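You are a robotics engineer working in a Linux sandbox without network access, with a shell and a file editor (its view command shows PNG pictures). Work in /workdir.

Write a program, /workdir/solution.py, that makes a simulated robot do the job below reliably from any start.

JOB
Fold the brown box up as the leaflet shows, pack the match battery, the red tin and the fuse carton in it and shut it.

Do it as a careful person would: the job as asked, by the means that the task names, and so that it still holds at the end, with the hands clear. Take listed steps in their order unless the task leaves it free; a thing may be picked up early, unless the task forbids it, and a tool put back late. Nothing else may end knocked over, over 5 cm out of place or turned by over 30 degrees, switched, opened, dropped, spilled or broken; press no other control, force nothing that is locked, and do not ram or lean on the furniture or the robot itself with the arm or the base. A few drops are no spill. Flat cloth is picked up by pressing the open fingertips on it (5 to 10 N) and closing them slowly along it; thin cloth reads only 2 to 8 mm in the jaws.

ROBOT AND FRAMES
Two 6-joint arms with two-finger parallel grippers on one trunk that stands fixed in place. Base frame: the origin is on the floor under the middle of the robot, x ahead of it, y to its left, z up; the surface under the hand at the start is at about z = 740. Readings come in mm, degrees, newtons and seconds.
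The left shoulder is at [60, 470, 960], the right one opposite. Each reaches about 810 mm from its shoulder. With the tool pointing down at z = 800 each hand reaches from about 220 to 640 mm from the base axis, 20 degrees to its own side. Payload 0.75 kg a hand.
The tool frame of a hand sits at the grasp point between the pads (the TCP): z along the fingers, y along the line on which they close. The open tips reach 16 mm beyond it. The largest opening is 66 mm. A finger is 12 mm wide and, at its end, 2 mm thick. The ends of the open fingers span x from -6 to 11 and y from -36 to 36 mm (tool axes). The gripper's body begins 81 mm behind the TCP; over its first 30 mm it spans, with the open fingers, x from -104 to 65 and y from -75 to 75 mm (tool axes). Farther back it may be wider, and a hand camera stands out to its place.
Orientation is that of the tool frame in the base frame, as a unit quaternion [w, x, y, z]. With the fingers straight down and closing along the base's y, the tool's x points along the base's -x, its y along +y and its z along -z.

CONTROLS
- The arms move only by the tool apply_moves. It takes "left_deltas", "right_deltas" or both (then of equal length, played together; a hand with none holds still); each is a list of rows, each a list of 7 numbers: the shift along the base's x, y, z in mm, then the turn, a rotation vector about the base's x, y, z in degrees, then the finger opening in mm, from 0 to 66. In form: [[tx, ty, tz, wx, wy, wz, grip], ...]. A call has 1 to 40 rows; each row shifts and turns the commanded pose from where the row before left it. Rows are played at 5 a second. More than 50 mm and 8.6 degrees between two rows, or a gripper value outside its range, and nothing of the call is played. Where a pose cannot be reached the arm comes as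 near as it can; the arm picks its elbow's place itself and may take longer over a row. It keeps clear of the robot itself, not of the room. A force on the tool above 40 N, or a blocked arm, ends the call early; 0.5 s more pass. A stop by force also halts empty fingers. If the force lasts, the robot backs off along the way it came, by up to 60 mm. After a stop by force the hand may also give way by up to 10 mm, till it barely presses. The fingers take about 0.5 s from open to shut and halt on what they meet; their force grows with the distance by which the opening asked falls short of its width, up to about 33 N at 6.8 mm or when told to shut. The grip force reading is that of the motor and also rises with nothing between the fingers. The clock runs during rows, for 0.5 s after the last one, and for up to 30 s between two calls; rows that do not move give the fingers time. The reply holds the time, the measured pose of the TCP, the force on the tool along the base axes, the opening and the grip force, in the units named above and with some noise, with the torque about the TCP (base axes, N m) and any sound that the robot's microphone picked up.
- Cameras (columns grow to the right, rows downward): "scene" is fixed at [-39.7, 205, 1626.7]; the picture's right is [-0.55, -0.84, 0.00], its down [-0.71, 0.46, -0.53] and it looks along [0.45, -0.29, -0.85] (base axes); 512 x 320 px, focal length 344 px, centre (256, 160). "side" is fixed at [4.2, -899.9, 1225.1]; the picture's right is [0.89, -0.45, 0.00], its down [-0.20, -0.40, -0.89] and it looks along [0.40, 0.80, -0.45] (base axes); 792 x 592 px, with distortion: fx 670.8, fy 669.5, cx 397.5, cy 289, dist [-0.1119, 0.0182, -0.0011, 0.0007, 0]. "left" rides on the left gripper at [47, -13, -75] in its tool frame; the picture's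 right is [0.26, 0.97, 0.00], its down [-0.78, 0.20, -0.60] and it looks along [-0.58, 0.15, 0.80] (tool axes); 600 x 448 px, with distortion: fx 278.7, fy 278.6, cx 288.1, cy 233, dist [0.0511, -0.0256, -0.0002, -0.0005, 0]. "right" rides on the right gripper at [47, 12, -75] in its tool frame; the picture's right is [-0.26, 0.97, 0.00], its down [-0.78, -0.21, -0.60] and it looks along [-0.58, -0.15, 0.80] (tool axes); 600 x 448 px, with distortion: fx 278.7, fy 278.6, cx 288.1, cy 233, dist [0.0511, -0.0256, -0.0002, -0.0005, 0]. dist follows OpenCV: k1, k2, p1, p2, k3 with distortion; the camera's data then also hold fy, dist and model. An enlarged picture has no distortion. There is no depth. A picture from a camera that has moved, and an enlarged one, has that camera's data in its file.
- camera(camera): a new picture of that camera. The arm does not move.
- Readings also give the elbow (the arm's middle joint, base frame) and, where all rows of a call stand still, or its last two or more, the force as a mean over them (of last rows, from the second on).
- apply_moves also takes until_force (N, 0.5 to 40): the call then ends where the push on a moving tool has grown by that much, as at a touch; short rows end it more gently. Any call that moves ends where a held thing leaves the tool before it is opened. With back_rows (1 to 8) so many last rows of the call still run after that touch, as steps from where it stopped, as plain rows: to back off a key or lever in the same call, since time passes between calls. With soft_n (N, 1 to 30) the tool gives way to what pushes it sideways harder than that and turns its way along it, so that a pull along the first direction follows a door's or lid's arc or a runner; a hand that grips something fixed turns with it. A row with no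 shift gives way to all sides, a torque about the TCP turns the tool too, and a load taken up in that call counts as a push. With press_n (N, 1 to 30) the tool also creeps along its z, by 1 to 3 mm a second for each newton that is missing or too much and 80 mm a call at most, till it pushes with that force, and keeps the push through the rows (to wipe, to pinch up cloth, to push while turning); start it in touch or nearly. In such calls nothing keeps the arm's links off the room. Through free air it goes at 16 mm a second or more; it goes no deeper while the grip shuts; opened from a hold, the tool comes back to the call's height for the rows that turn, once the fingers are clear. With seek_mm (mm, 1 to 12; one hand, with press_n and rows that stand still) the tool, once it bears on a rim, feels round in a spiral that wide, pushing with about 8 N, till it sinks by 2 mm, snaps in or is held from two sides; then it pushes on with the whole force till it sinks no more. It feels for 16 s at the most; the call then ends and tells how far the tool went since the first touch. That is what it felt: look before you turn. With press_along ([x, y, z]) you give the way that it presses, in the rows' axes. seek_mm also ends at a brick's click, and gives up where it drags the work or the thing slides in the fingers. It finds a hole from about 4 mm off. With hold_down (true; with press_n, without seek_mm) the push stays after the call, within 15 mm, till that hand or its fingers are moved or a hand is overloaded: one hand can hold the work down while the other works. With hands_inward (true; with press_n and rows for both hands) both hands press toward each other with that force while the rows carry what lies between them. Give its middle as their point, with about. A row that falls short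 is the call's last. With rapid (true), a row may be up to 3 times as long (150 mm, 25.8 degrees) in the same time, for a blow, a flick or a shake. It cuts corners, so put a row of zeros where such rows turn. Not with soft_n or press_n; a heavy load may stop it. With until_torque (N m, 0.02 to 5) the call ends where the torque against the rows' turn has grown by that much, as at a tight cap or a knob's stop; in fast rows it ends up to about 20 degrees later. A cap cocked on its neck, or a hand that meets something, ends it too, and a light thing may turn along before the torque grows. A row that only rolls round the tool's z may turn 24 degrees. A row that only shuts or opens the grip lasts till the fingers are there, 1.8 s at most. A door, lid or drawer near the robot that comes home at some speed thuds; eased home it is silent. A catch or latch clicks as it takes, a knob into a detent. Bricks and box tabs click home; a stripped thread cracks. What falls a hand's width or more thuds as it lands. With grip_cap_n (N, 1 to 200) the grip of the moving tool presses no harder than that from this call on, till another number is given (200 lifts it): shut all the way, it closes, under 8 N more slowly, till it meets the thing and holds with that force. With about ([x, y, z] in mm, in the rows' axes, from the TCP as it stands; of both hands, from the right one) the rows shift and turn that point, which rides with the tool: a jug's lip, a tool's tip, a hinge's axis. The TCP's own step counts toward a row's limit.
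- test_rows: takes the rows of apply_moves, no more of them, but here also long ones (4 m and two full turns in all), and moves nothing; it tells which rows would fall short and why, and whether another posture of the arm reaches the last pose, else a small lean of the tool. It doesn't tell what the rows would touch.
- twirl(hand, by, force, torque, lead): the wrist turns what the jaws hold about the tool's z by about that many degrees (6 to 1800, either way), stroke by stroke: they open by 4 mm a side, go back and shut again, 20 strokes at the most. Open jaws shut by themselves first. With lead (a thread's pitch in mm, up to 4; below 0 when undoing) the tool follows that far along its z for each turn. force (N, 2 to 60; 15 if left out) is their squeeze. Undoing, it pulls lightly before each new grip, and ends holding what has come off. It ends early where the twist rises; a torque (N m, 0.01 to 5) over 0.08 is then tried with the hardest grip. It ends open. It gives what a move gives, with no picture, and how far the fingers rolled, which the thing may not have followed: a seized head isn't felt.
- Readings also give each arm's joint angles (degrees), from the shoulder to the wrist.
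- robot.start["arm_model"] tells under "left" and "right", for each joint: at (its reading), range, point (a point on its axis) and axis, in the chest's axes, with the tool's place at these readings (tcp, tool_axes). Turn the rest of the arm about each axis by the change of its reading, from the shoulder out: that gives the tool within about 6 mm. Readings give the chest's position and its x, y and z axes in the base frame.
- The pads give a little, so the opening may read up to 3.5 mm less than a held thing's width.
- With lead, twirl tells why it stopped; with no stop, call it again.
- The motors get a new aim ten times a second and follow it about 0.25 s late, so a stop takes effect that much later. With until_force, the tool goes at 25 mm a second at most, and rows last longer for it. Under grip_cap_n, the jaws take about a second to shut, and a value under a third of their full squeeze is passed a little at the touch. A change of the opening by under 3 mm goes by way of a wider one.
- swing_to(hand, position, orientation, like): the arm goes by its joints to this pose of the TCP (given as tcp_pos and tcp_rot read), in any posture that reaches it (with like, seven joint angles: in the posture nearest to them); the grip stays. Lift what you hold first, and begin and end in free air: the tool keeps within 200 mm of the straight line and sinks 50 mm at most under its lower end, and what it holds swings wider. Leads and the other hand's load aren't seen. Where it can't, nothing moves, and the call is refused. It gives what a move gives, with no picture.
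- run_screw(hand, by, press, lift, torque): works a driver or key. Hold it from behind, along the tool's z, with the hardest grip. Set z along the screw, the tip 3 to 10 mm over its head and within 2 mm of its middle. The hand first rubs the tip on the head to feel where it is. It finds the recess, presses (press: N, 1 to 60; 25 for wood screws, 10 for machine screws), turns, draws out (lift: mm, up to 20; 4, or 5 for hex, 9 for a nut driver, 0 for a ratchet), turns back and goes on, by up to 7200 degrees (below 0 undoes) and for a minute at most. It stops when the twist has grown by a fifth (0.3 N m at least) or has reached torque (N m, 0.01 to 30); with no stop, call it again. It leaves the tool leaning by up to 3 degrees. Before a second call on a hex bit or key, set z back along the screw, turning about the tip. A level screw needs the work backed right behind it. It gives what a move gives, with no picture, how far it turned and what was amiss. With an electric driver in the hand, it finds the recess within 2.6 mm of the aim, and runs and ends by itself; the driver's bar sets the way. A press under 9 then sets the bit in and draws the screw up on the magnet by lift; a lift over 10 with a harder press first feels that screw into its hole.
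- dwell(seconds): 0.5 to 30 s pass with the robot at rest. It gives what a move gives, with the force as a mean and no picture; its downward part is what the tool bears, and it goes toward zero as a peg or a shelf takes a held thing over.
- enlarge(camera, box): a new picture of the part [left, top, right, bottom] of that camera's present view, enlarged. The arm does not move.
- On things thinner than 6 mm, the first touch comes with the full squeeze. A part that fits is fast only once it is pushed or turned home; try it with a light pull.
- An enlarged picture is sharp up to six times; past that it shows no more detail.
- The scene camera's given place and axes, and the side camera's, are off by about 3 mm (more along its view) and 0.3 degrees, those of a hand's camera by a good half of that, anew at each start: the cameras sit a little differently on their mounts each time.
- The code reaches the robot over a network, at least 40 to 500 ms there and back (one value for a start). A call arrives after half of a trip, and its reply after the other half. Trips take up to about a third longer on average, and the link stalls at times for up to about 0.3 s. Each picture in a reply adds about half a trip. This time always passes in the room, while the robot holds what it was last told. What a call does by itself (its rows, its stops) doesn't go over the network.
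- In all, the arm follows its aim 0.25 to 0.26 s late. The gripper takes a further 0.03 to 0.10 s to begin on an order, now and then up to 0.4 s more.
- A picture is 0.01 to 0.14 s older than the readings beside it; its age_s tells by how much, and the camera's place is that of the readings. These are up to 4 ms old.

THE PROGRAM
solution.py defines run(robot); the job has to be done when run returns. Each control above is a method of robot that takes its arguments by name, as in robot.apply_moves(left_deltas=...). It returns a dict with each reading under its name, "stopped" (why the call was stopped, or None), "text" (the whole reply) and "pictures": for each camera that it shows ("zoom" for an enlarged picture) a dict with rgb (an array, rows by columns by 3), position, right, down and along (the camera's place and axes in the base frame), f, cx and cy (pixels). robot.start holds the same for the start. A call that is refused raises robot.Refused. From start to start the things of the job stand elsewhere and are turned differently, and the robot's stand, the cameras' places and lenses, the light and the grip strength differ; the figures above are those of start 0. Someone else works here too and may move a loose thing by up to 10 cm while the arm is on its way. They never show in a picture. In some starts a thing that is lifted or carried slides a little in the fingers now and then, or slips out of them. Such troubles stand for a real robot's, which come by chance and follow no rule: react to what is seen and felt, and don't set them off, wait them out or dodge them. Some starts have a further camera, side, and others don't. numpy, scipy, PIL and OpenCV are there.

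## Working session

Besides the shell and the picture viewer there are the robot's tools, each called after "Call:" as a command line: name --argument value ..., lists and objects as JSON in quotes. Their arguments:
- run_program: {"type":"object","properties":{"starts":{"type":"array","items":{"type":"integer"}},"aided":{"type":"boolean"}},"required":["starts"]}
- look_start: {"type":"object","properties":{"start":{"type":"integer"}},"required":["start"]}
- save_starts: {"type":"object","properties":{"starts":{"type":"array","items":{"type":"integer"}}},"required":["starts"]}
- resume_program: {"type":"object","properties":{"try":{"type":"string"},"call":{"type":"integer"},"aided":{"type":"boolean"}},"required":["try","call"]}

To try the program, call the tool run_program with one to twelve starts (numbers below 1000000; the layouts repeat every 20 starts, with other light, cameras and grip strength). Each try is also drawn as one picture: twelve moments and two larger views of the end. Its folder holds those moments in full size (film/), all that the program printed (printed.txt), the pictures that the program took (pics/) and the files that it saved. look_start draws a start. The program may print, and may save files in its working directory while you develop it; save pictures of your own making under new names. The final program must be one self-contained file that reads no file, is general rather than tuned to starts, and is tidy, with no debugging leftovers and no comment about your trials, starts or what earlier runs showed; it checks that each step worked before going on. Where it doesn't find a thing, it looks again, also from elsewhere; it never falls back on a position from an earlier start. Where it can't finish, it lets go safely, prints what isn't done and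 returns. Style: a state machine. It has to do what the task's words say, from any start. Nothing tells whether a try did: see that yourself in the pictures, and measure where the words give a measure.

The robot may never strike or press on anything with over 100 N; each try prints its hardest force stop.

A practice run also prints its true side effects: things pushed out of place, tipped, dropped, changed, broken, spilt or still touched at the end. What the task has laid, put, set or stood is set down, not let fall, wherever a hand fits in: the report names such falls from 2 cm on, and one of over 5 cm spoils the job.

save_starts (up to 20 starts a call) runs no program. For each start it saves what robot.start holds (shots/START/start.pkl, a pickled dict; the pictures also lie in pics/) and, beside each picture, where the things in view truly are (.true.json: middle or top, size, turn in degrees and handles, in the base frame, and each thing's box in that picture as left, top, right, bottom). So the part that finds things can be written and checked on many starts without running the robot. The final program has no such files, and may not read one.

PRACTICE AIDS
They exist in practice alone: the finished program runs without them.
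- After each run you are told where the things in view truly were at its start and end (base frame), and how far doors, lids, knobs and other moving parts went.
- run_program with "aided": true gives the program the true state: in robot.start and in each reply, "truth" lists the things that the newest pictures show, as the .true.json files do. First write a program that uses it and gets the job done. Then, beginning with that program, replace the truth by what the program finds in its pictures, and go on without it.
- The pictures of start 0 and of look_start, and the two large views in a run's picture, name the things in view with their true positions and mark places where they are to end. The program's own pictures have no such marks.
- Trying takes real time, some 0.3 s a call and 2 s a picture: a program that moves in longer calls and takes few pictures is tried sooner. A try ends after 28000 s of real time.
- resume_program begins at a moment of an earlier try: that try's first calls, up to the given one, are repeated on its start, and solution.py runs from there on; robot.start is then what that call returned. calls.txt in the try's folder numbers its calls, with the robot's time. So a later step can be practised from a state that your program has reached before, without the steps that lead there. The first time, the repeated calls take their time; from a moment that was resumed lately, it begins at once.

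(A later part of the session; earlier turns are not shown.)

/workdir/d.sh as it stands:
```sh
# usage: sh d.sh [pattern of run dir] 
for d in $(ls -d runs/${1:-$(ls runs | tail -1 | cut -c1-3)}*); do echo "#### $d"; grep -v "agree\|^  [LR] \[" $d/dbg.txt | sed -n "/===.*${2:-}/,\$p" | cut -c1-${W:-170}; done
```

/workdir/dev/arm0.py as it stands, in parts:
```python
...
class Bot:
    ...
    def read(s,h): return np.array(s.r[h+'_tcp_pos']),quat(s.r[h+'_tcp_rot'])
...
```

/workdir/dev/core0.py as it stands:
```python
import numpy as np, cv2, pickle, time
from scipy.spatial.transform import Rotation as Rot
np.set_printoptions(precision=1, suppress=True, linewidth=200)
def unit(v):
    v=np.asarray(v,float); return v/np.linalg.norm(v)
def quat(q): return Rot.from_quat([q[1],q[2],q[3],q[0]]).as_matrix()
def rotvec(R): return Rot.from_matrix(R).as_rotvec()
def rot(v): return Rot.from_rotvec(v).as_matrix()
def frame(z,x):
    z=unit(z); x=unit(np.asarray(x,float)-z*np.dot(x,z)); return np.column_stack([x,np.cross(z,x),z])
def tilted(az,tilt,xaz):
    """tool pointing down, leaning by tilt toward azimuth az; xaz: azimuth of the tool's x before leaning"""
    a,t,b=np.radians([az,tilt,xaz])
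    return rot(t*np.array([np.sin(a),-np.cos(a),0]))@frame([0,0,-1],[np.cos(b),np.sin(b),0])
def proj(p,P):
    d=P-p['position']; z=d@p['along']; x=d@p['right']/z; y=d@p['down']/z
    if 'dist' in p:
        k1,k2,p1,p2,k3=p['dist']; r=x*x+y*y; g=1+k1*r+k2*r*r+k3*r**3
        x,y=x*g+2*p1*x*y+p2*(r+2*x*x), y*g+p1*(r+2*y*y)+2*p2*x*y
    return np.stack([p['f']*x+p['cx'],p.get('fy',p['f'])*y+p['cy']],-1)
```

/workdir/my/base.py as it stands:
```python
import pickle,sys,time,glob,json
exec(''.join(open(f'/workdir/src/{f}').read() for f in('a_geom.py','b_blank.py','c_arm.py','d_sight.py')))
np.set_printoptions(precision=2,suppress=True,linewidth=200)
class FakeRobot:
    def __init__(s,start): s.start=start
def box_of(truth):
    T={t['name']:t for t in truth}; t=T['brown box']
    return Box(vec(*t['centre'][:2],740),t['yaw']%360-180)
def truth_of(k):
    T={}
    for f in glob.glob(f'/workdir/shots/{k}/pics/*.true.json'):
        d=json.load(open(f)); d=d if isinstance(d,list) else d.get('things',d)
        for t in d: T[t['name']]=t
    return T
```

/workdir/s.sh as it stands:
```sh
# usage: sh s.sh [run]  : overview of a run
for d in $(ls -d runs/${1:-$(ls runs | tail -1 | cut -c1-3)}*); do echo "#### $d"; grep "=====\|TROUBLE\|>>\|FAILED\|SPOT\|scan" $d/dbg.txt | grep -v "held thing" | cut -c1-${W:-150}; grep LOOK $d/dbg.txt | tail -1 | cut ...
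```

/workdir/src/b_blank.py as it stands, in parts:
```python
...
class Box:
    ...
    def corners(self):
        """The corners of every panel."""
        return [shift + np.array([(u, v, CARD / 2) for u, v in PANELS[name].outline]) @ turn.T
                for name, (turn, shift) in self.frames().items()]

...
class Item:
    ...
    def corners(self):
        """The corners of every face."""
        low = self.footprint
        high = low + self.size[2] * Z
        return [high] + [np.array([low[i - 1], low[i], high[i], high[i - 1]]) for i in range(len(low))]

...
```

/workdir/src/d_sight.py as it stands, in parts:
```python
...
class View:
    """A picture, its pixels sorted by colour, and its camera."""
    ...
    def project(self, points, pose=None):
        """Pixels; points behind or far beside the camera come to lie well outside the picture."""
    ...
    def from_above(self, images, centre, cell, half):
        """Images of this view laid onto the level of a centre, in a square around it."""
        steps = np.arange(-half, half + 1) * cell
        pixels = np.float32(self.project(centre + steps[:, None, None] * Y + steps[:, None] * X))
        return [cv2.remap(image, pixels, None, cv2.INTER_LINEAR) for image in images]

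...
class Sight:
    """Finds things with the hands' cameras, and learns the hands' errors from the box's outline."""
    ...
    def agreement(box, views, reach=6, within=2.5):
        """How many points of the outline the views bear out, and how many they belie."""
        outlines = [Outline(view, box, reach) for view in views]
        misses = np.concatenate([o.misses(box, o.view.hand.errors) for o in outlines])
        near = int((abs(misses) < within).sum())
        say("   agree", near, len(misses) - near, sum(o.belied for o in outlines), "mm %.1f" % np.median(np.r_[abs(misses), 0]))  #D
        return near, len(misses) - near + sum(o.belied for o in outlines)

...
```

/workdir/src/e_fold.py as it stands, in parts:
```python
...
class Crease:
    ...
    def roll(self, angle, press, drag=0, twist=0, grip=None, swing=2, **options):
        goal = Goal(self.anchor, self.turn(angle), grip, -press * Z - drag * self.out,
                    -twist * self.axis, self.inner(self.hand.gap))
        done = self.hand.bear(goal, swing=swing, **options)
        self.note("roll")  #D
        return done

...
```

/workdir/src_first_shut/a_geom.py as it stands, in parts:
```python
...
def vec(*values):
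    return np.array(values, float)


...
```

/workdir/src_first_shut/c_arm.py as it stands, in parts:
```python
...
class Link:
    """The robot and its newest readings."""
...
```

```bash
cd /workdir && sh s.sh 087; W=190 sh d.sh 087 FAR_WING | head -90
```

```text
#### runs/087_start36
===== 0 0.0 FIND
===== 34 46.9 MAKE_ROOM
scan match battery 0.33 [326. 106. 740.] 0
scan red tin 0.48 [514.  10. 740.] 0
scan fuse carton 0.67 [538. 130. 740.] 165
59 SPOT 3 match battery 0.85 [328. 100. 740.] -2 TRUE [323.0, 105.0, 749.0] -2.0 0
===== 70 91.5 MAKE_ROOM
72 SPOT 4 fuse carton 0.89 [540. 126. 740.] -11 TRUE [536.0, 133.0, 750.0] -11.0 0
===== 85 109.6 MAKE_ROOM
87 SPOT 5 red tin 0.82 [512.   8. 740.] 0 TRUE [508.0, 18.0, 751.0] 37.0 0
===== 99 126.3 MAKE_ROOM
101 SPOT 6 red tin 0.84 [444.6  78.9 740. ] 0 TRUE [439.0, 87.0, 751.0] 37.0 0
===== 112 143.2 MAKE_ROOM
===== 112 143.2 FAR_SIDE
===== 159 222.3 NEAR_SIDE
===== 190 262.4 NEAR_SIDE
===== 234 334.6 EARS
===== 293 445.6 CREASE_INNER
===== 331 515.5 FRONT
   >> 386 heard: click, click
===== 396 609.4 FAR_WING
===== 437 685.1 NEAR_WING
449 703.0 LOOK 18 FAILED   TRUE ns:89 nfe:90 nbe:83 front:90 top:81 inner:98 fs:89 ffe:90 fw:95 fbe:83 | 368 42 -6
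478 735.6 LOOK 21 FAILED   TRUE ns:89 nfe:90 nbe:83 front:90 top:81 inner:98 fs:89 ffe:90 fw:95 fbe:83 | 367 47 -6
TROUBLE the box does not slide
===== 484 739.9 NEAR_WING
488 744.8 LOOK 23 FAILED   TRUE ns:89 nfe:90 nbe:83 front:90 top:81 inner:98 fs:89 ffe:90 fw:95 fbe:83 | 367 47 -6
506 763.1 LOOK 25 FAILED   TRUE ns:89 nfe:90 nbe:83 front:90 top:81 inner:98 fs:89 ffe:90 fw:95 fbe:83 | 368 48 -6
525 782.6 LOOK 27 FAILED   TRUE ns:89 nfe:90 nbe:83 front:90 top:81 inner:98 fs:89 ffe:90 fw:95 fbe:83 | 367 47 -6
TROUBLE the box does not slide
===== 542 800.5 NEAR_WING
546 804.5 LOOK 30 FAILED   TRUE ns:89 nfe:90 nbe:83 front:90 top:81 inner:98 fs:89 ffe:90 fw:95 fbe:83 | 367 48 -6
563 822.3 LOOK 32 FAILED   TRUE ns:89 nfe:90 nbe:83 front:90 top:81 inner:98 fs:89 ffe:90 fw:95 fbe:83 | 367 47 -6
TROUBLE the box does not slide
===== 592 853.7 NEAR_WING
620 884.6 LOOK 38 FAILED   TRUE ns:89 nfe:90 nbe:83 front:90 top:81 inner:98 fs:89 ffe:90 fw:95 fbe:83 | 366 47 -6
638 903.0 LOOK 40 FAILED   TRUE ns:89 nfe:90 nbe:83 front:90 top:81 inner:98 fs:89 ffe:90 fw:95 fbe:83 | 367 48 -6
TROUBLE the box does not slide
===== 644 907.3 NEAR_WING
644 907.3 LOOK 41 fs:90 ns:15 ffe:81 nfe:95 fbe:87 nbe:92 front:89 top:78 inner:100 fw:95 | 375.0 37.6 -7.4   TRUE ns:89 nfe:90 nbe:83 front:90 top:81 inner:98 fs:89 ffe:90 fw:95 fbe:83 | 367 48 -6
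#### runs/087_start36
===== 396 609.4 FAR_WING
401 616.0   table in [-14.5   1.8] out [53.2 -4.8] phi -6 F [-0. -1.  9.] g 66.0 0.1  | 364 7 -5
403 618.5   landed in [-13.7  -1.8] out [54.3 -1.8] phi -0 F [ 2. -0. 14.] g 66.0 0.1  | 364 7 -5
404 619.5   lowered in [-14.   -1.5] out [53.9 -3.8] phi -2 F [-4. -4.  8.] g 66.0 0.1  | 364 7 -5
405 620.3   lowered in [-14.   -1.5] out [53.9 -4.8] phi -3 F [-5. -4.  7.] g 66.0 0.1  | 364 7 -5
406 621.3   bite in [-1.8 -1.6] out [41.5 -4.8] phi -4 F [-4. -3.  7.] g 41.5 3.6  | 365 8 -5
407 622.1   roll in [-1.7 -2. ] out [41.5 -5.1] phi -4 F [ 4.  2. 21.] g 41.3 3.7  | 365 8 -5
408 623.2   roll in [-1.2 -2.6] out [41.5 -4.4] phi -2 F [ 7.  2. 30.] g 40.7 13.3 fw:2 | 365 8 -5
409 625.5   roll in [-1.  -2.4] out [41.4  1.7] phi 6 F [ 6. -0. 26.] g 40.6 14.8 fw:10 | 365 8 -5
410 628.4   roll in [-1.  -2.5] out [38.4 13.2] phi 22 F [ 8. -0. 25.] g 40.3 19.0 fw:26 | 365 8 -5
411 631.0   roll in [-1.  -1.4] out [25.7 30.4] phi 50 F [ 6.  2. 19.] g 39.6 17.3 fw:54 | 364 8 -5
412 632.6   spread in [-1.4 -1.5] out [29.7 35.9] phi 50 F [-1. -2. 15.] g 46.6 0.0 fw:22 | 364 8 -5
413 635.4   roll in [-2.8 -1.8] out [48.  -2.2] phi -0 F [-2. -3. 15.] g 48.8 0.0  | 364 8 -5
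414 636.7   spread in [-2.5 -2. ] out [36.8 -2.2] phi -0 F [ 9.  5. 15.] g 37.3 18.7  | 365 7 -5
415 640.3   roll in [-2.  -0.5] out [22.5 27.3] phi 49 F [ 3.  4. 15.] g 35.0 13.0 fw:74 | 365 7 -5
416 641.5   spread in [-3.  -1.5] out [29.4 36. ] phi 49 F [-2. -3. 15.] g 47.5 0.2 fw:34 | 365 7 -5
417 644.4   roll in [-4.3 -1.7] out [46.6 -2.6] phi -1 F [-1. -1. 12.] g 48.9 0.1  | 365 7 -5
418 645.6   spread in [ 0.4 -2. ] out [26.7 -2.5] phi -1 F [ 5.  5. 16.] g 24.3 3.8 fw:51 | 367 6 -5
419 646.8   spread in [ 1.  -2.1] out [ 6.3 -2.2] phi -1 F [ 4.  0. 13.] g 3.3 11.4 fw:83 | 368 7 -5
420 647.8   pinch in [ 0.9 -2. ] out [ 6.2 -2. ] phi -1 F [ 4.  0. 13.] g 3.3 11.6  | 368 7 -5
422 655.3   deep in [-3.7 -0.6] out [ 1.7 -0.6] phi -0 F [5. 4. 0.] g 3.4 5.7  | 365 10 -5
424 660.0   over in [-5.8 -2. ] out [-2.9  1.1] phi 48 F [-0. -0. 13.] g 2.2 25.0 fw:130 | 363 10 -5
425 662.4   back in [-4.1 -0.2] out [-0.2 -0.2] phi 0 F [-4. -3.  6.] g 1.9 25.2 fw:90 | 361 12 -4
428 666.9   wide in [-47.2  -1.5] out [21. -1.] phi 0 F [-1. -2.  6.] g 66.2 0.0 fw:71 | 361 11 -5
429 670.3   130 in [-44.   -1.5] out [-20.8  20.6] phi 44 F [ 4.  3. 15.] g 30.0 0.1 fw:132 | 363 8 -5
430 674.4   squashed in [-54.6   0.1] out [-31.1   1. ] phi 2 F [-4. -4. 20.] g 21.5 0.5 fw:172 | 358 4 -6
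431 677.4   back in [-25.7  23.3] out [-7.1 24.1] phi 3 F [-3. -3.  2.] g 16.6 0.1 fw:95 | 358 6 -6
433 680.1   left in [-41.2  71.6] out [ 5.1 72.8] phi 2 F [-0.  1. -4.] g 44.3 0.1  | 358 6 -6
437 685.1 LOOK 17 fs:88 ns:17 ffe:81 nfe:92 fbe:86 nbe:92 front:89 top:79 inner:100 fw:96 | 361.9 0.4 -6.9   TRUE ns:89 nfe:90 nbe:83 front:90 top:81 inner:98 fs:89 ffe:90 fw:95 fbe:84 | 358
===== 437 685.1 NEAR_WING
441 693.4 R pressed [ -2.3 -31.8   1.9] F [ 1.  2. 11.] g 29.7 0.0  | 358 6 -6
442 695.4 R dragged [ -0.8 -31.7   2. ] F [ -4. -13.  19.] g 31.7 3.8  | 369 43 -7
449 703.0 LOOK 18 FAILED   TRUE ns:89 nfe:90 nbe:83 front:90 top:81 inner:98 fs:89 ffe:90 fw:95 fbe:83 | 368 42 -6
455 707.3 LOOK 19 fs:89 ns:17 ffe:81 nfe:93 fbe:86 nbe:92 front:89 top:78 inner:100 fw:95 | 372.9 33.9 -7.3   TRUE ns:89 nfe:90 nbe:83 front:90 top:81 inner:98 fs:89 ffe:90 fw:95 fbe:83 | 36
459 713.5 R pressed [ -1.9 -31.1   1.7] F [ 1.  3. 12.] g 29.9 0.1  | 368 42 -6
460 714.7 R dragged [ -1.2 -30.6   1.8] F [ -2. -12.  19.] g 31.5 3.8  | 368 48 -7
467 722.5 LOOK 20 fs:90 ns:17 ffe:81 nfe:93 fbe:86 nbe:92 front:90 top:78 inner:100 fw:95 | 373.0 39.8 -7.3   TRUE ns:89 nfe:90 nbe:83 front:90 top:81 inner:98 fs:89 ffe:90 fw:95 fbe:83 | 36
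471 727.7 R pressed [ -0.6 -32.3   1.4] F [-3. -4. 11.] g 29.9 0.1  | 368 48 -7
478 735.6 LOOK 21 FAILED   TRUE ns:89 nfe:90 nbe:83 front:90 top:81 inner:98 fs:89 ffe:90 fw:95 fbe:83 | 367 47 -6
484 739.9 LOOK 22 fs:90 ns:17 ffe:81 nfe:94 fbe:86 nbe:92 front:90 top:78 inner:100 fw:95 | 372.5 38.8 -7.3   TRUE ns:89 nfe:90 nbe:83 front:90 top:81 inner:98 fs:89 ffe:90 fw:95 fbe:83 | 36
TROUBLE the box does not slide
===== 484 739.9 NEAR_WING
488 744.8 LOOK 23 FAILED   TRUE ns:89 nfe:90 nbe:83 front:90 top:81 inner:98 fs:89 ffe:90 fw:95 fbe:83 | 367 47 -6
494 749.0 LOOK 24 fs:90 ns:16 ffe:81 nfe:95 fbe:86 nbe:92 front:89 top:79 inner:100 fw:95 | 373.0 38.6 -7.4   TRUE ns:89 nfe:90 nbe:83 front:90 top:81 inner:98 fs:89 ffe:90 fw:95 fbe:83 | 36
499 755.7 R pressed [  0.9 -31.9   1.3] F [ 3.  5. 12.] g 29.6 0.0  | 367 47 -6
506 763.1 LOOK 25 FAILED   TRUE ns:89 nfe:90 nbe:83 front:90 top:81 inner:98 fs:89 ffe:90 fw:95 fbe:83 | 368 48 -6
512 767.5 LOOK 26 fs:89 ns:16 ffe:81 nfe:94 fbe:87 nbe:92 front:89 top:79 inner:100 fw:95 | 374.0 39.3 -7.4   TRUE ns:89 nfe:90 nbe:83 front:90 top:81 inner:98 fs:89 ffe:90 fw:95 fbe:83 | 36
518 774.9 R pressed [ -1.2 -32.5   1.6] F [ 3.  4. 13.] g 29.5 0.0  | 368 48 -6
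525 782.6 LOOK 27 FAILED   TRUE ns:89 nfe:90 nbe:83 front:90 top:81 inner:98 fs:89 ffe:90 fw:95 fbe:83 | 367 47 -6
531 786.9 LOOK 28 fs:90 ns:16 ffe:81 nfe:94 fbe:87 nbe:92 front:89 top:79 inner:100 fw:95 | 374.1 38.0 -7.4   TRUE ns:89 nfe:90 nbe:83 front:90 top:81 inner:98 fs:89 ffe:90 fw:95 fbe:83 | 36
535 792.8 R pressed [ -1.2 -33.1   1.7] F [-1. -1. 10.] g 30.1 0.2  | 367 47 -6
542 800.5 LOOK 29 fs:90 ns:16 ffe:81 nfe:94 fbe:87 nbe:92 front:90 top:79 inner:100 fw:95 | 373.9 38.2 -7.4   TRUE ns:89 nfe:90 nbe:83 front:90 top:81 inner:98 fs:89 ffe:90 fw:95 fbe:83 | 36
TROUBLE the box does not slide
===== 542 800.5 NEAR_WING
546 804.5 LOOK 30 FAILED   TRUE ns:89 nfe:90 nbe:83 front:90 top:81 inner:98 fs:89 ffe:90 fw:95 fbe:83 | 367 48 -6
552 808.8 LOOK 31 fs:89 ns:16 ffe:81 nfe:93 fbe:87 nbe:92 front:89 top:79 inner:100 fw:95 | 374.4 38.3 -7.4   TRUE ns:89 nfe:90 nbe:83 front:90 top:81 inner:98 fs:89 ffe:90 fw:95 fbe:83 | 36
556 814.5 R pressed [  0.3 -31.    1.2] F [-2. -6.  8.] g 30.1 0.6  | 367 48 -6
563 822.3 LOOK 32 FAILED   TRUE ns:89 nfe:90 nbe:83 front:90 top:81 inner:98 fs:89 ffe:90 fw:95 fbe:83 | 367 47 -6
569 826.6 LOOK 33 fs:90 ns:16 ffe:81 nfe:94 fbe:87 nbe:92 front:90 top:79 inner:100 fw:95 | 374.9 37.7 -7.5   TRUE ns:89 nfe:90 nbe:83 front:90 top:81 inner:98 fs:89 ffe:90 fw:95 fbe:83 | 36
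573 832.4 R pressed [ -1.  -32.8   1. ] F [-1. -2. 10.] g 29.9 0.0  | 367 47 -6
580 840.0 LOOK 34 fs:90 ns:16 ffe:81 nfe:93 fbe:87 nbe:92 front:90 top:78 inner:100 fw:95 | 374.0 36.8 -7.4   TRUE ns:89 nfe:90 nbe:83 front:90 top:81 inner:98 fs:89 ffe:90 fw:95 fbe:83 | 36
585 845.9 R pressed [  0.3 -31.4   1.1] F [ 4.  6. 11.] g 29.9 0.0  | 366 47 -6
592 853.7 LOOK 35 fs:90 ns:16 ffe:81 nfe:94 fbe:87 nbe:92 front:91 top:78 inner:100 fw:95 | 373.2 36.0 -7.4   TRUE ns:89 nfe:90 nbe:83 front:90 top:81 inner:98 fs:89 ffe:90 fw:95 fbe:83 | 36
TROUBLE the box does not slide
===== 592 853.7 NEAR_WING
596 857.7 LOOK 36 fs:90 ns:16 ffe:81 nfe:94 fbe:87 nbe:92 front:90 top:78 inner:100 fw:95 | 373.1 35.8 -7.4   TRUE ns:89 nfe:90 nbe:83 front:90 top:81 inner:98 fs:89 ffe:90 fw:95 fbe:83 | 36
602 864.4 R pressed [  0.4 -31.9   0.7] F [ 3.  5. 14.] g 30.0 0.0  | 366 46 -6
609 872.0 LOOK 37 fs:90 ns:16 ffe:81 nfe:94 fbe:87 nbe:92 front:91 top:78 inner:100 fw:95 | 373.6 36.8 -7.4   TRUE ns:89 nfe:90 nbe:83 front:90 top:81 inner:98 fs:89 ffe:90 fw:95 fbe:83 | 36
613 877.1 R pressed [ -1.6 -34.3   0.9] F [-1. -1. 12.] g 29.4 0.1  | 366 47 -6
620 884.6 LOOK 38 FAILED   TRUE ns:89 nfe:90 nbe:83 front:90 top:81 inner:98 fs:89 ffe:90 fw:95 fbe:83 | 366 47 -6
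626 888.7 LOOK 39 fs:90 ns:15 ffe:81 nfe:95 fbe:87 nbe:92 front:90 top:78 inner:100 fw:95 | 374.3 37.0 -7.4   TRUE ns:89 nfe:90 nbe:83 front:90 top:81 inner:98 fs:89 ffe:90 fw:95 fbe:83 | 36
631 895.5 R pressed [ -0.7 -31.8   0.9] F [ 3.  6. 13.] g 30.1 0.4  | 366 47 -6
638 903.0 LOOK 40 FAILED   TRUE ns:89 nfe:90 nbe:83 front:90 top:81 inner:98 fs:89 ffe:90 fw:95 fbe:83 | 367 48 -6
644 907.3 LOOK 41 fs:90 ns:15 ffe:81 nfe:95 fbe:87 nbe:92 front:89 top:78 inner:100 fw:95 | 375.0 37.6 -7.4   TRUE ns:89 nfe:90 nbe:83 front:90 top:81 inner:98 fs:89 ffe:90 fw:95 fbe:83 | 36
TROUBLE the box does not slide
===== 644 907.3 NEAR_WING
```

```bash
cd /workdir && ls -l --time-style=full-iso runs/087*/dbg.txt | cut -c30-; grep "LOOK\|=====" runs/087*/dbg.txt | head -40 | cut -c1-220; W=190 sh d.sh 087 NEAR_SIDE | head -36; cat my/outl.py | head -30
```

```text
4 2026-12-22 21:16:03.485291657 +0000 runs/087_start36/dbg.txt
===== 0 0.0 FIND
34 46.9 LOOK 1  | 487.8 -251.3 -0.6   TRUE  | 486 -243 0
===== 34 46.9 MAKE_ROOM
50 68.3 LOOK 2  | 336.1 -250.1 2.7   TRUE  | 334 -243 3
===== 70 91.5 MAKE_ROOM
===== 85 109.6 MAKE_ROOM
===== 99 126.3 MAKE_ROOM
===== 112 143.2 MAKE_ROOM
===== 112 143.2 FAR_SIDE
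117 148.5 LOOK 7  | 335.6 -250.4 2.7   TRUE  | 334 -243 3
159 222.3 LOOK 8 fs:81 | 318.2 -263.5 4.1   TRUE fs:81 | 317 -256 5
===== 159 222.3 NEAR_SIDE
171 238.2 LOOK 9 fs:81 | 408.9 -228.0 -0.7   TRUE fs:81 | 408 -221 0
190 262.4 LOOK 10 fs:81 ns:3 | 407.7 -228.5 -0.3   TRUE fs:80 | 407 -221 0
===== 190 262.4 NEAR_SIDE
234 334.6 LOOK 11 fs:79 ns:82 | 410.0 -232.9 -2.3   TRUE ns:80 nfe:-2 nbe:-2 fs:80 | 410 -226 -2
===== 234 334.6 EARS
251 356.6 LOOK 12 fs:80 ns:80 | 374.8 -229.6 0.2   TRUE ns:80 nfe:-2 nbe:-2 fs:80 | 374 -223 1
===== 293 445.6 CREASE_INNER
298 455.5 LOOK 13 fs:82 ns:81 ffe:88 nfe:87 fbe:88 nbe:88 | 374.7 -231.0 -0.2   TRUE ns:80 nfe:84 nbe:84 fs:81 ffe:86 fbe:84 | 374 -224 1
331 515.5 LOOK 14 fs:82 ns:81 ffe:88 nfe:86 fbe:87 nbe:87 inner:46 | 372.5 -236.2 -0.1   TRUE ns:80 nfe:83 nbe:83 inner:42 fs:81 ffe:85 fbe:84 | 372 -229 1
===== 331 515.5 FRONT
352 546.0 LOOK 15 fs:81 ns:18 ffe:86 nfe:91 fbe:85 nbe:91 inner:45 | 365.5 3.6 -4.4   TRUE ns:80 nfe:83 nbe:83 inner:42 fs:81 ffe:85 fbe:84 | 362 11 -4
396 609.4 LOOK 16 fs:90 ns:17 ffe:81 nfe:92 fbe:86 nbe:92 front:89 top:79 inner:100 | 368.0 -0.4 -5.8   TRUE ns:89 nfe:90 nbe:83 front:90 top:81 inner:98 fs:89 ffe:90 fbe:84 | 364 7 -5
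===== 396 609.4 FAR_WING
437 685.1 LOOK 17 fs:88 ns:17 ffe:81 nfe:92 fbe:86 nbe:92 front:89 top:79 inner:100 fw:96 | 361.9 0.4 -6.9   TRUE ns:89 nfe:90 nbe:83 front:90 top:81 inner:98 fs:89 ffe:90 fw:95 fbe:84 | 358 6 -6
===== 437 685.1 NEAR_WING
449 703.0 LOOK 18 FAILED   TRUE ns:89 nfe:90 nbe:83 front:90 top:81 inner:98 fs:89 ffe:90 fw:95 fbe:83 | 368 42 -6
455 707.3 LOOK 19 fs:89 ns:17 ffe:81 nfe:93 fbe:86 nbe:92 front:89 top:78 inner:100 fw:95 | 372.9 33.9 -7.3   TRUE ns:89 nfe:90 nbe:83 front:90 top:81 inner:98 fs:89 ffe:90 fw:95 fbe:83 | 368 42 -6
467 722.5 LOOK 20 fs:90 ns:17 ffe:81 nfe:93 fbe:86 nbe:92 front:90 top:78 inner:100 fw:95 | 373.0 39.8 -7.3   TRUE ns:89 nfe:90 nbe:83 front:90 top:81 inner:98 fs:89 ffe:90 fw:95 fbe:83 | 368 48 -7
478 735.6 LOOK 21 FAILED   TRUE ns:89 nfe:90 nbe:83 front:90 top:81 inner:98 fs:89 ffe:90 fw:95 fbe:83 | 367 47 -6
484 739.9 LOOK 22 fs:90 ns:17 ffe:81 nfe:94 fbe:86 nbe:92 front:90 top:78 inner:100 fw:95 | 372.5 38.8 -7.3   TRUE ns:89 nfe:90 nbe:83 front:90 top:81 inner:98 fs:89 ffe:90 fw:95 fbe:83 | 367 47 -6
===== 484 739.9 NEAR_WING
488 744.8 LOOK 23 FAILED   TRUE ns:89 nfe:90 nbe:83 front:90 top:81 inner:98 fs:89 ffe:90 fw:95 fbe:83 | 367 47 -6
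494 749.0 LOOK 24 fs:90 ns:16 ffe:81 nfe:95 fbe:86 nbe:92 front:89 top:79 inner:100 fw:95 | 373.0 38.6 -7.4   TRUE ns:89 nfe:90 nbe:83 front:90 top:81 inner:98 fs:89 ffe:90 fw:95 fbe:83 | 367 47 -6
506 763.1 LOOK 25 FAILED   TRUE ns:89 nfe:90 nbe:83 front:90 top:81 inner:98 fs:89 ffe:90 fw:95 fbe:83 | 368 48 -6
512 767.5 LOOK 26 fs:89 ns:16 ffe:81 nfe:94 fbe:87 nbe:92 front:89 top:79 inner:100 fw:95 | 374.0 39.3 -7.4   TRUE ns:89 nfe:90 nbe:83 front:90 top:81 inner:98 fs:89 ffe:90 fw:95 fbe:83 | 368 48 -6
525 782.6 LOOK 27 FAILED   TRUE ns:89 nfe:90 nbe:83 front:90 top:81 inner:98 fs:89 ffe:90 fw:95 fbe:83 | 367 47 -6
531 786.9 LOOK 28 fs:90 ns:16 ffe:81 nfe:94 fbe:87 nbe:92 front:89 top:79 inner:100 fw:95 | 374.1 38.0 -7.4   TRUE ns:89 nfe:90 nbe:83 front:90 top:81 inner:98 fs:89 ffe:90 fw:95 fbe:83 | 367 47 -6
542 800.5 LOOK 29 fs:90 ns:16 ffe:81 nfe:94 fbe:87 nbe:92 front:90 top:79 inner:100 fw:95 | 373.9 38.2 -7.4   TRUE ns:89 nfe:90 nbe:83 front:90 top:81 inner:98 fs:89 ffe:90 fw:95 fbe:83 | 367 48 -6
#### runs/087_start36
===== 159 222.3 NEAR_SIDE
163 228.6   pinched in [-3.6 19.7] out [ 0.2 19.7] phi -0 F [ 0. -1.  0.] g 1.8 25.4 fs:90 | 317 -256 4
164 230.4 R hauled [98.7  1.1 21.5] F [-5. -3.  4.] g 1.8 24.8 fs:105 | 410 -220 1
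165 231.3 R hauled [98.   1.  21.5] F [ 1. -0.  6.] g 1.8 25.1  | 410 -220 0
167 234.0   left in [61.4 62.7] out [106.3  73.8] phi 14 F [ 0.  1. -4.] g 44.4 0.1 fs:81 | 408 -221 0
171 238.2 LOOK 9 fs:81 | 408.9 -228.0 -0.7   TRUE fs:81 | 408 -221 0
176 244.2   table in [-11.4   4.4] out [56.1 -2.5] phi -6 F [-1. -1. 10.] g 65.8 0.0  | 408 -221 0
178 246.7   landed in [-8.6 -0.3] out [59.4 -0.4] phi -0 F [ 2.  2. 16.] g 66.0 0.0  | 408 -221 0
179 247.5   lowered in [-8.9 -0.3] out [59.1 -2.1] phi -2 F [-0. -1. 17.] g 66.0 0.1  | 408 -221 0
180 249.1   bite in [-2.2 -0.3] out [52.4 -2.6] phi -2 F [-1. -1. 19.] g 52.7 12.3  | 406 -221 0
181 249.9   roll in [-2.2 -0.4] out [52.4 -2.8] phi -3 F [ 1. -1. 21.] g 52.7 12.6  | 406 -221 0
182 250.9   roll in [-2.1 -0.4] out [52.4 -1.3] phi -1 F [ 3.  2. 20.] g 52.6 15.4 ns:2 | 406 -221 0
183 252.7   roll in [-2.4 -0.8] out [51.7  5.7] phi 7 F [ 8. -1. 25.] g 52.5 14.0 ns:10 | 406 -221 0
184 255.3   roll in [ 3.3 -0.7] out [37.1 12.7] phi 22 F [ 3. -2. 19.] g 34.4 0.1 ns:0 | 406 -221 1
186 258.2   left in [-0.2 63.3] out [42.8 81.1] phi 23 F [-0.  0. -4.] g 44.6 0.1  | 407 -221 0
190 262.4 LOOK 10 fs:81 ns:3 | 407.7 -228.5 -0.3   TRUE fs:80 | 407 -221 0
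===== 190 262.4 NEAR_SIDE
195 268.7   table in [-10.6   4. ] out [56.8 -2.7] phi -6 F [-0.  1.  9.] g 65.8 0.1  | 407 -221 0
197 271.2   landed in [-7.6 -0.5] out [60.3 -0.4] phi 0 F [ 1.  2. 15.] g 65.9 0.1  | 407 -221 0
198 272.1   lowered in [-7.7 -0.5] out [60.1 -2.3] phi -2 F [-1. -2. 18.] g 65.8 0.1  | 407 -221 0
199 273.6   bite in [-0.8 -0.4] out [53.2 -3. ] phi -3 F [-1. -2. 16.] g 52.0 10.5  | 404 -221 1
200 274.4   roll in [-0.5 -0.4] out [53.3 -3. ] phi -3 F [ 1.  2. 19.] g 51.9 9.4  | 404 -221 1
201 275.4   roll in [-0.6 -0.7] out [53.2 -1.6] phi -1 F [ 3. -0. 24.] g 51.8 14.4 ns:2 | 404 -221 1
202 277.2   roll in [-0.7 -0.8] out [52.6  5.6] phi 7 F [ 9.  1. 25.] g 51.7 13.9 ns:10 | 404 -221 1
203 279.9   roll in [ 2.3 -0.4] out [48.  18.2] phi 22 F [ 7.  0. 28.] g 47.3 22.2 ns:25 | 405 -221 1
204 282.6   roll in [ 1.6 -0. ] out [33.4 37.6] phi 50 F [ 4. -0. 25.] g 47.2 22.1 ns:53 | 405 -221 1
205 284.1   spread in [ 2.6 -0.7] out [38.4 43.4] phi 51 F [-5. -2. 14.] g 54.8 0.1 ns:20 | 405 -221 1
206 286.9   roll in [ 1.1 -0.3] out [59.7 -1. ] phi -1 F [ 1.  0. 13.] g 56.6 0.1 ns:19 | 405 -221 1
207 288.2   spread in [ 5.  -0.4] out [52.2 -0.8] phi -0 F [10.  5. 21.] g 45.2 20.0  | 401 -221 1
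208 292.3   roll in [ 4.3 -0.2] out [34.7 34.5] phi 49 F [ 2. -2. 21.] g 44.1 14.2 ns:69 | 402 -221 1
209 293.9   spread in [ 4.2 -0.3] out [41.5 43.5] phi 50 F [-5. -0. 15.] g 55.5 0.0 ns:33 | 401 -221 1
210 296.7   roll in [ 3.8 -0.5] out [63.3 -1.3] phi -1 F [-0. -1. 10.] g 57.5 0.0  | 401 -221 1
   >> 211 stopped in row 3 (right hand): the held thing left the tool; the commanded pose is now the measured one
211 298.3   spread in [ 7.8 -0.2] out [44.8 -0.6] phi -1 F [1. 2. 2.] g 35.0 0.1 ns:43 | 397 -220 2
   >> 212 stopped in row 3 (right hand): the held thing left the tool; the commanded pose is now the measured one
exec(open('dev/core0.py').read())
L=pickle.load(open('runs/004_start9/log.pkl','rb'))
T={t['name']:t for t in L['start']['truth']}
c=np.array(T['brown box']['centre'])+[0,0,1.9]; Rb=rot([0,0,np.radians(149.05-180)])
S=.3
u,v=np.meshgrid(np.arange(-10,170,S),np.arange(210,-360,-S))
P=np.stack([u,v,0*u],-1)@Rb.T+c
out=np.zeros(u.shape+(3,),'u1');best=np.full(u.shape,1e9)
for l in L['log']:
    p=l['reply']['pictures']['zoom']; q=proj(p,P).astype('f4')
    d=np.maximum(abs(q[...,0]-396)/396,abs(q[...,1]-294)/294)
    im=cv2.remap(p['rgb'][...,::-1],q[...,0],q[...,1],cv2.INTER_CUBIC)
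    m=d<best; out[m]=im[m]; best[m]=d[m]
for U in range(0,170,10):
    x=int((U+10)/S); out[::6,x]=(255,0,0); cv2.putText(out,str(U),(x-8,12),0,.35,(255,255,255))
for V in range(-350,210,10):
    y=int((210-V)/S); out[y,::6]=(255,0,0); cv2.putText(out,str(V),(0,y),0,.35,(0,0,0))
cv2.imwrite('my/a.png',np.hstack([out[:634],out[634:1268],out[1266:1900]]))
```

```bash
cd /workdir && cat my/v2.py | head -50; head -c 1500 my/v1.py
```

```text
exec(open('my/base.py').read())
tiles=[]
for k in range(20):
    S=pickle.load(open(f'shots/{k}/start.pkl','rb')); row=[]; T=truth_of(k)
    for n in('match battery','red tin','fuse carton'):
        p=np.zeros((120,120,3),'u1'); best=0
        for cam in('left','right','side','scene'):
            if cam not in S['pictures']: continue
            v=View(S['pictures'][cam]); P=vec(*T[n]['centre']); c=v.project(P); im=S['pictures'][cam]['rgb']; w=190*v.focal[0]/norm(P-v.place)
            if not(20<c[0]<im.shape[1]-20 and 20<c[1]<im.shape[0]-20): continue
            m=cv2.getRectSubPix(v.mat,(int(w),int(w)),tuple(c)).mean()
            if w*(m>.45)+m>best:
                best=w*(m>.45)+m; p=cv2.resize(cv2.getRectSubPix(im,(int(w),int(w)),tuple(c)),(120,120),interpolation=cv2.INTER_CUBIC)[...,::-1].copy(); cv2.putText(p,f'{k}{cam[:2]}',(2,12),0,.45,(255,255,255),1)
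        row.append(p)
    tiles.append(np.hstack(row))
cv2.imwrite('my/a.png',np.vstack([np.hstack(tiles[i:i+4]) for i in range(0,20,4)]))
exec(open('my/base.py').read())
D=pickle.load(open(f'runs/004_start18/log.pkl','rb'))
ims=[l['reply']['pictures'][l['cam']]['rgb'][...,::-1] for l in D['log']]
print([ (l['cam'][0],round(l['reading'][l['cam']+'_finger_gap'])) for l in D['log']])
ims=[cv2.resize(i,(400,299),interpolation=cv2.INTER_AREA) for i in ims[::4]]+[np.zeros((299,400,3),'u1')]
cv2.imwrite('my/a.png',np.vstack([np.hstack(ims[i:i+4]) for i in range(0,12,4)]))
```

```bash
cd /workdir && cat > my/lk.py <<'E'
# python3 my/lk.py RUN N [N...] : draws looks with the fitted box; load(run,n) gives views, guess, loose, sight
exec(open('/workdir/my/base.py').read())
def say(*a): pass
def load(run,n):
    d=sorted(glob.glob(f'/workdir/runs/{run}*'))[0]; L=pickle.load(open(f'{d}/look{n:02d}.pkl','rb'))
    link=Link(FakeRobot(pickle.load(open(d+'/start.pkl','rb')))); sight=Sight(link); sight.doubt=L['doubt']
    link.left.errors,link.right.errors=L['errors']; views=[]
    for s in L['views']:
        v=View(dict(rgb=cv2.imdecode(s['rgb'],1),f=1,cx=0,cy=0,position=[0,0,0],right=X,down=Y,along=Z))
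        for k in('focal','middle','distortion','place','axes','joints'): setattr(v,k,s[k])
        v.hand=s['hand'] and getattr(link,s['hand']); views.append(v)
    return L,views,sight
def draw(v,box):
    im=v.rgb[...,::-1].copy(); c=np.uint8(v.mat[...,None]*[0,110,0]+v.card[...,None]*[70,120,170]+v.plain[...,None]*[255,200,200])
    for i in(im,c):
        for a in box.corners():
            p=v.project((a[:,None]+np.arange(4)[:,None]/4*(np.roll(a,-1,0)-a)[:,None]).reshape(-1,3)); cv2.polylines(i,[np.int32(p*16)],True,(255,0,255),1,cv2.LINE_AA,4)
    return np.hstack([im,c])
if __name__=='__main__':
    ims=[]
    for n in sys.argv[2:]:
        L,views,sight=load(sys.argv[1],int(n)); box=Box(**(L['box'] or L['guess'])); print(n,L['loose'],sight.agreement(box,views))
        ims+=[cv2.resize(draw(v,box),(900,336),interpolation=cv2.INTER_AREA) for v in views]
    if len(ims)%2: ims.append(ims[0]*0)
    cv2.imwrite('/workdir/my/a.png',np.vstack([np.hstack(ims[i:i+2]) for i in range(0,len(ims),2)]))
E
python3 my/lk.py 087 15 16 18
```

```text
15 ['near side'] (507, 90)
16 ['front'] (275, 58)
18 [] (137, 256)
```

View /workdir/my/a.png

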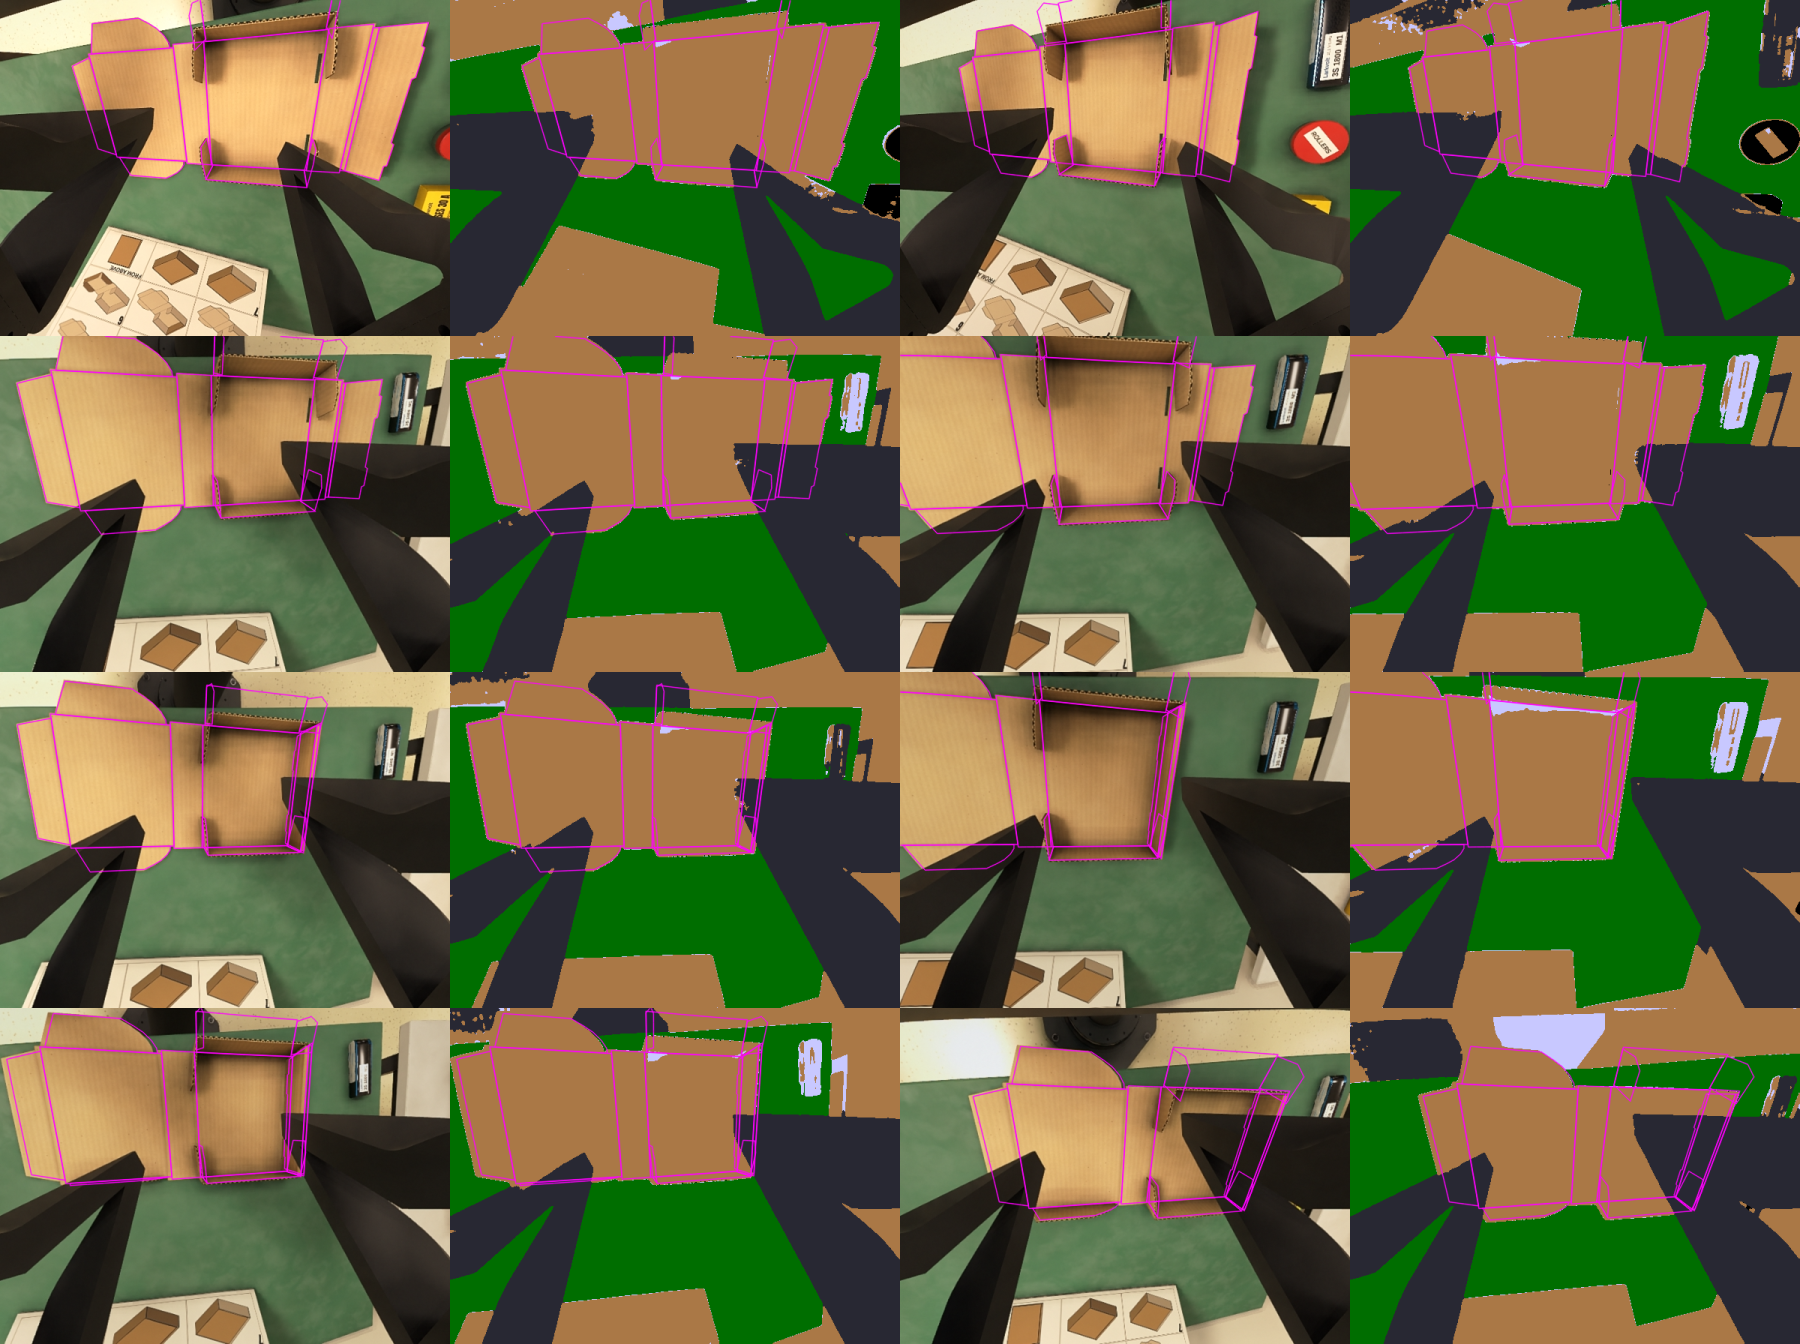

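```bash
cd /workdir && cat > my/mat.py <<'E'
exec(open('/workdir/my/base.py').read())
ims=[]
for k in range(20):
    acc=np.zeros((381,381,3),'f4'); any_=np.zeros((381,381),'f4')
    for kk in (k,1000+k):
        try: S=pickle.load(open(f'/workdir/shots/{kk}/start.pkl','rb'))
        except: continue
        for c in ('scene','side'):
            v=View(S['pictures'][c]); m,cd=v.from_above([v.mat,v.card],vec(450,-100,740),3,190); any_=np.maximum(any_,m)
    im=np.uint8(any_[...,None]*[0,140,0]+20)
    def P(x,y): return int((x-450)/3+190),int((y+100)/3+190)
    for x,y in ((251,-230),(250,-200),(270,268),(400,268),(530,268)): cv2.circle(im,P(x,y),3,(0,0,255),-1)
    for x in(200,300): cv2.line(im,P(x,-700),P(x,500),(255,255,0),1)
    im=im[:,60:].transpose(1,0,2)[::-1,::-1].copy(); cv2.putText(im,str(k),(5,20),0,.7,(255,255,255),2); ims.append(im)
cv2.imwrite('/workdir/my/a.png',np.vstack([np.hstack(ims[i:i+5]) for i in range(0,20,5)]))
E
python3 my/mat.py
```

```text
(no output)
```

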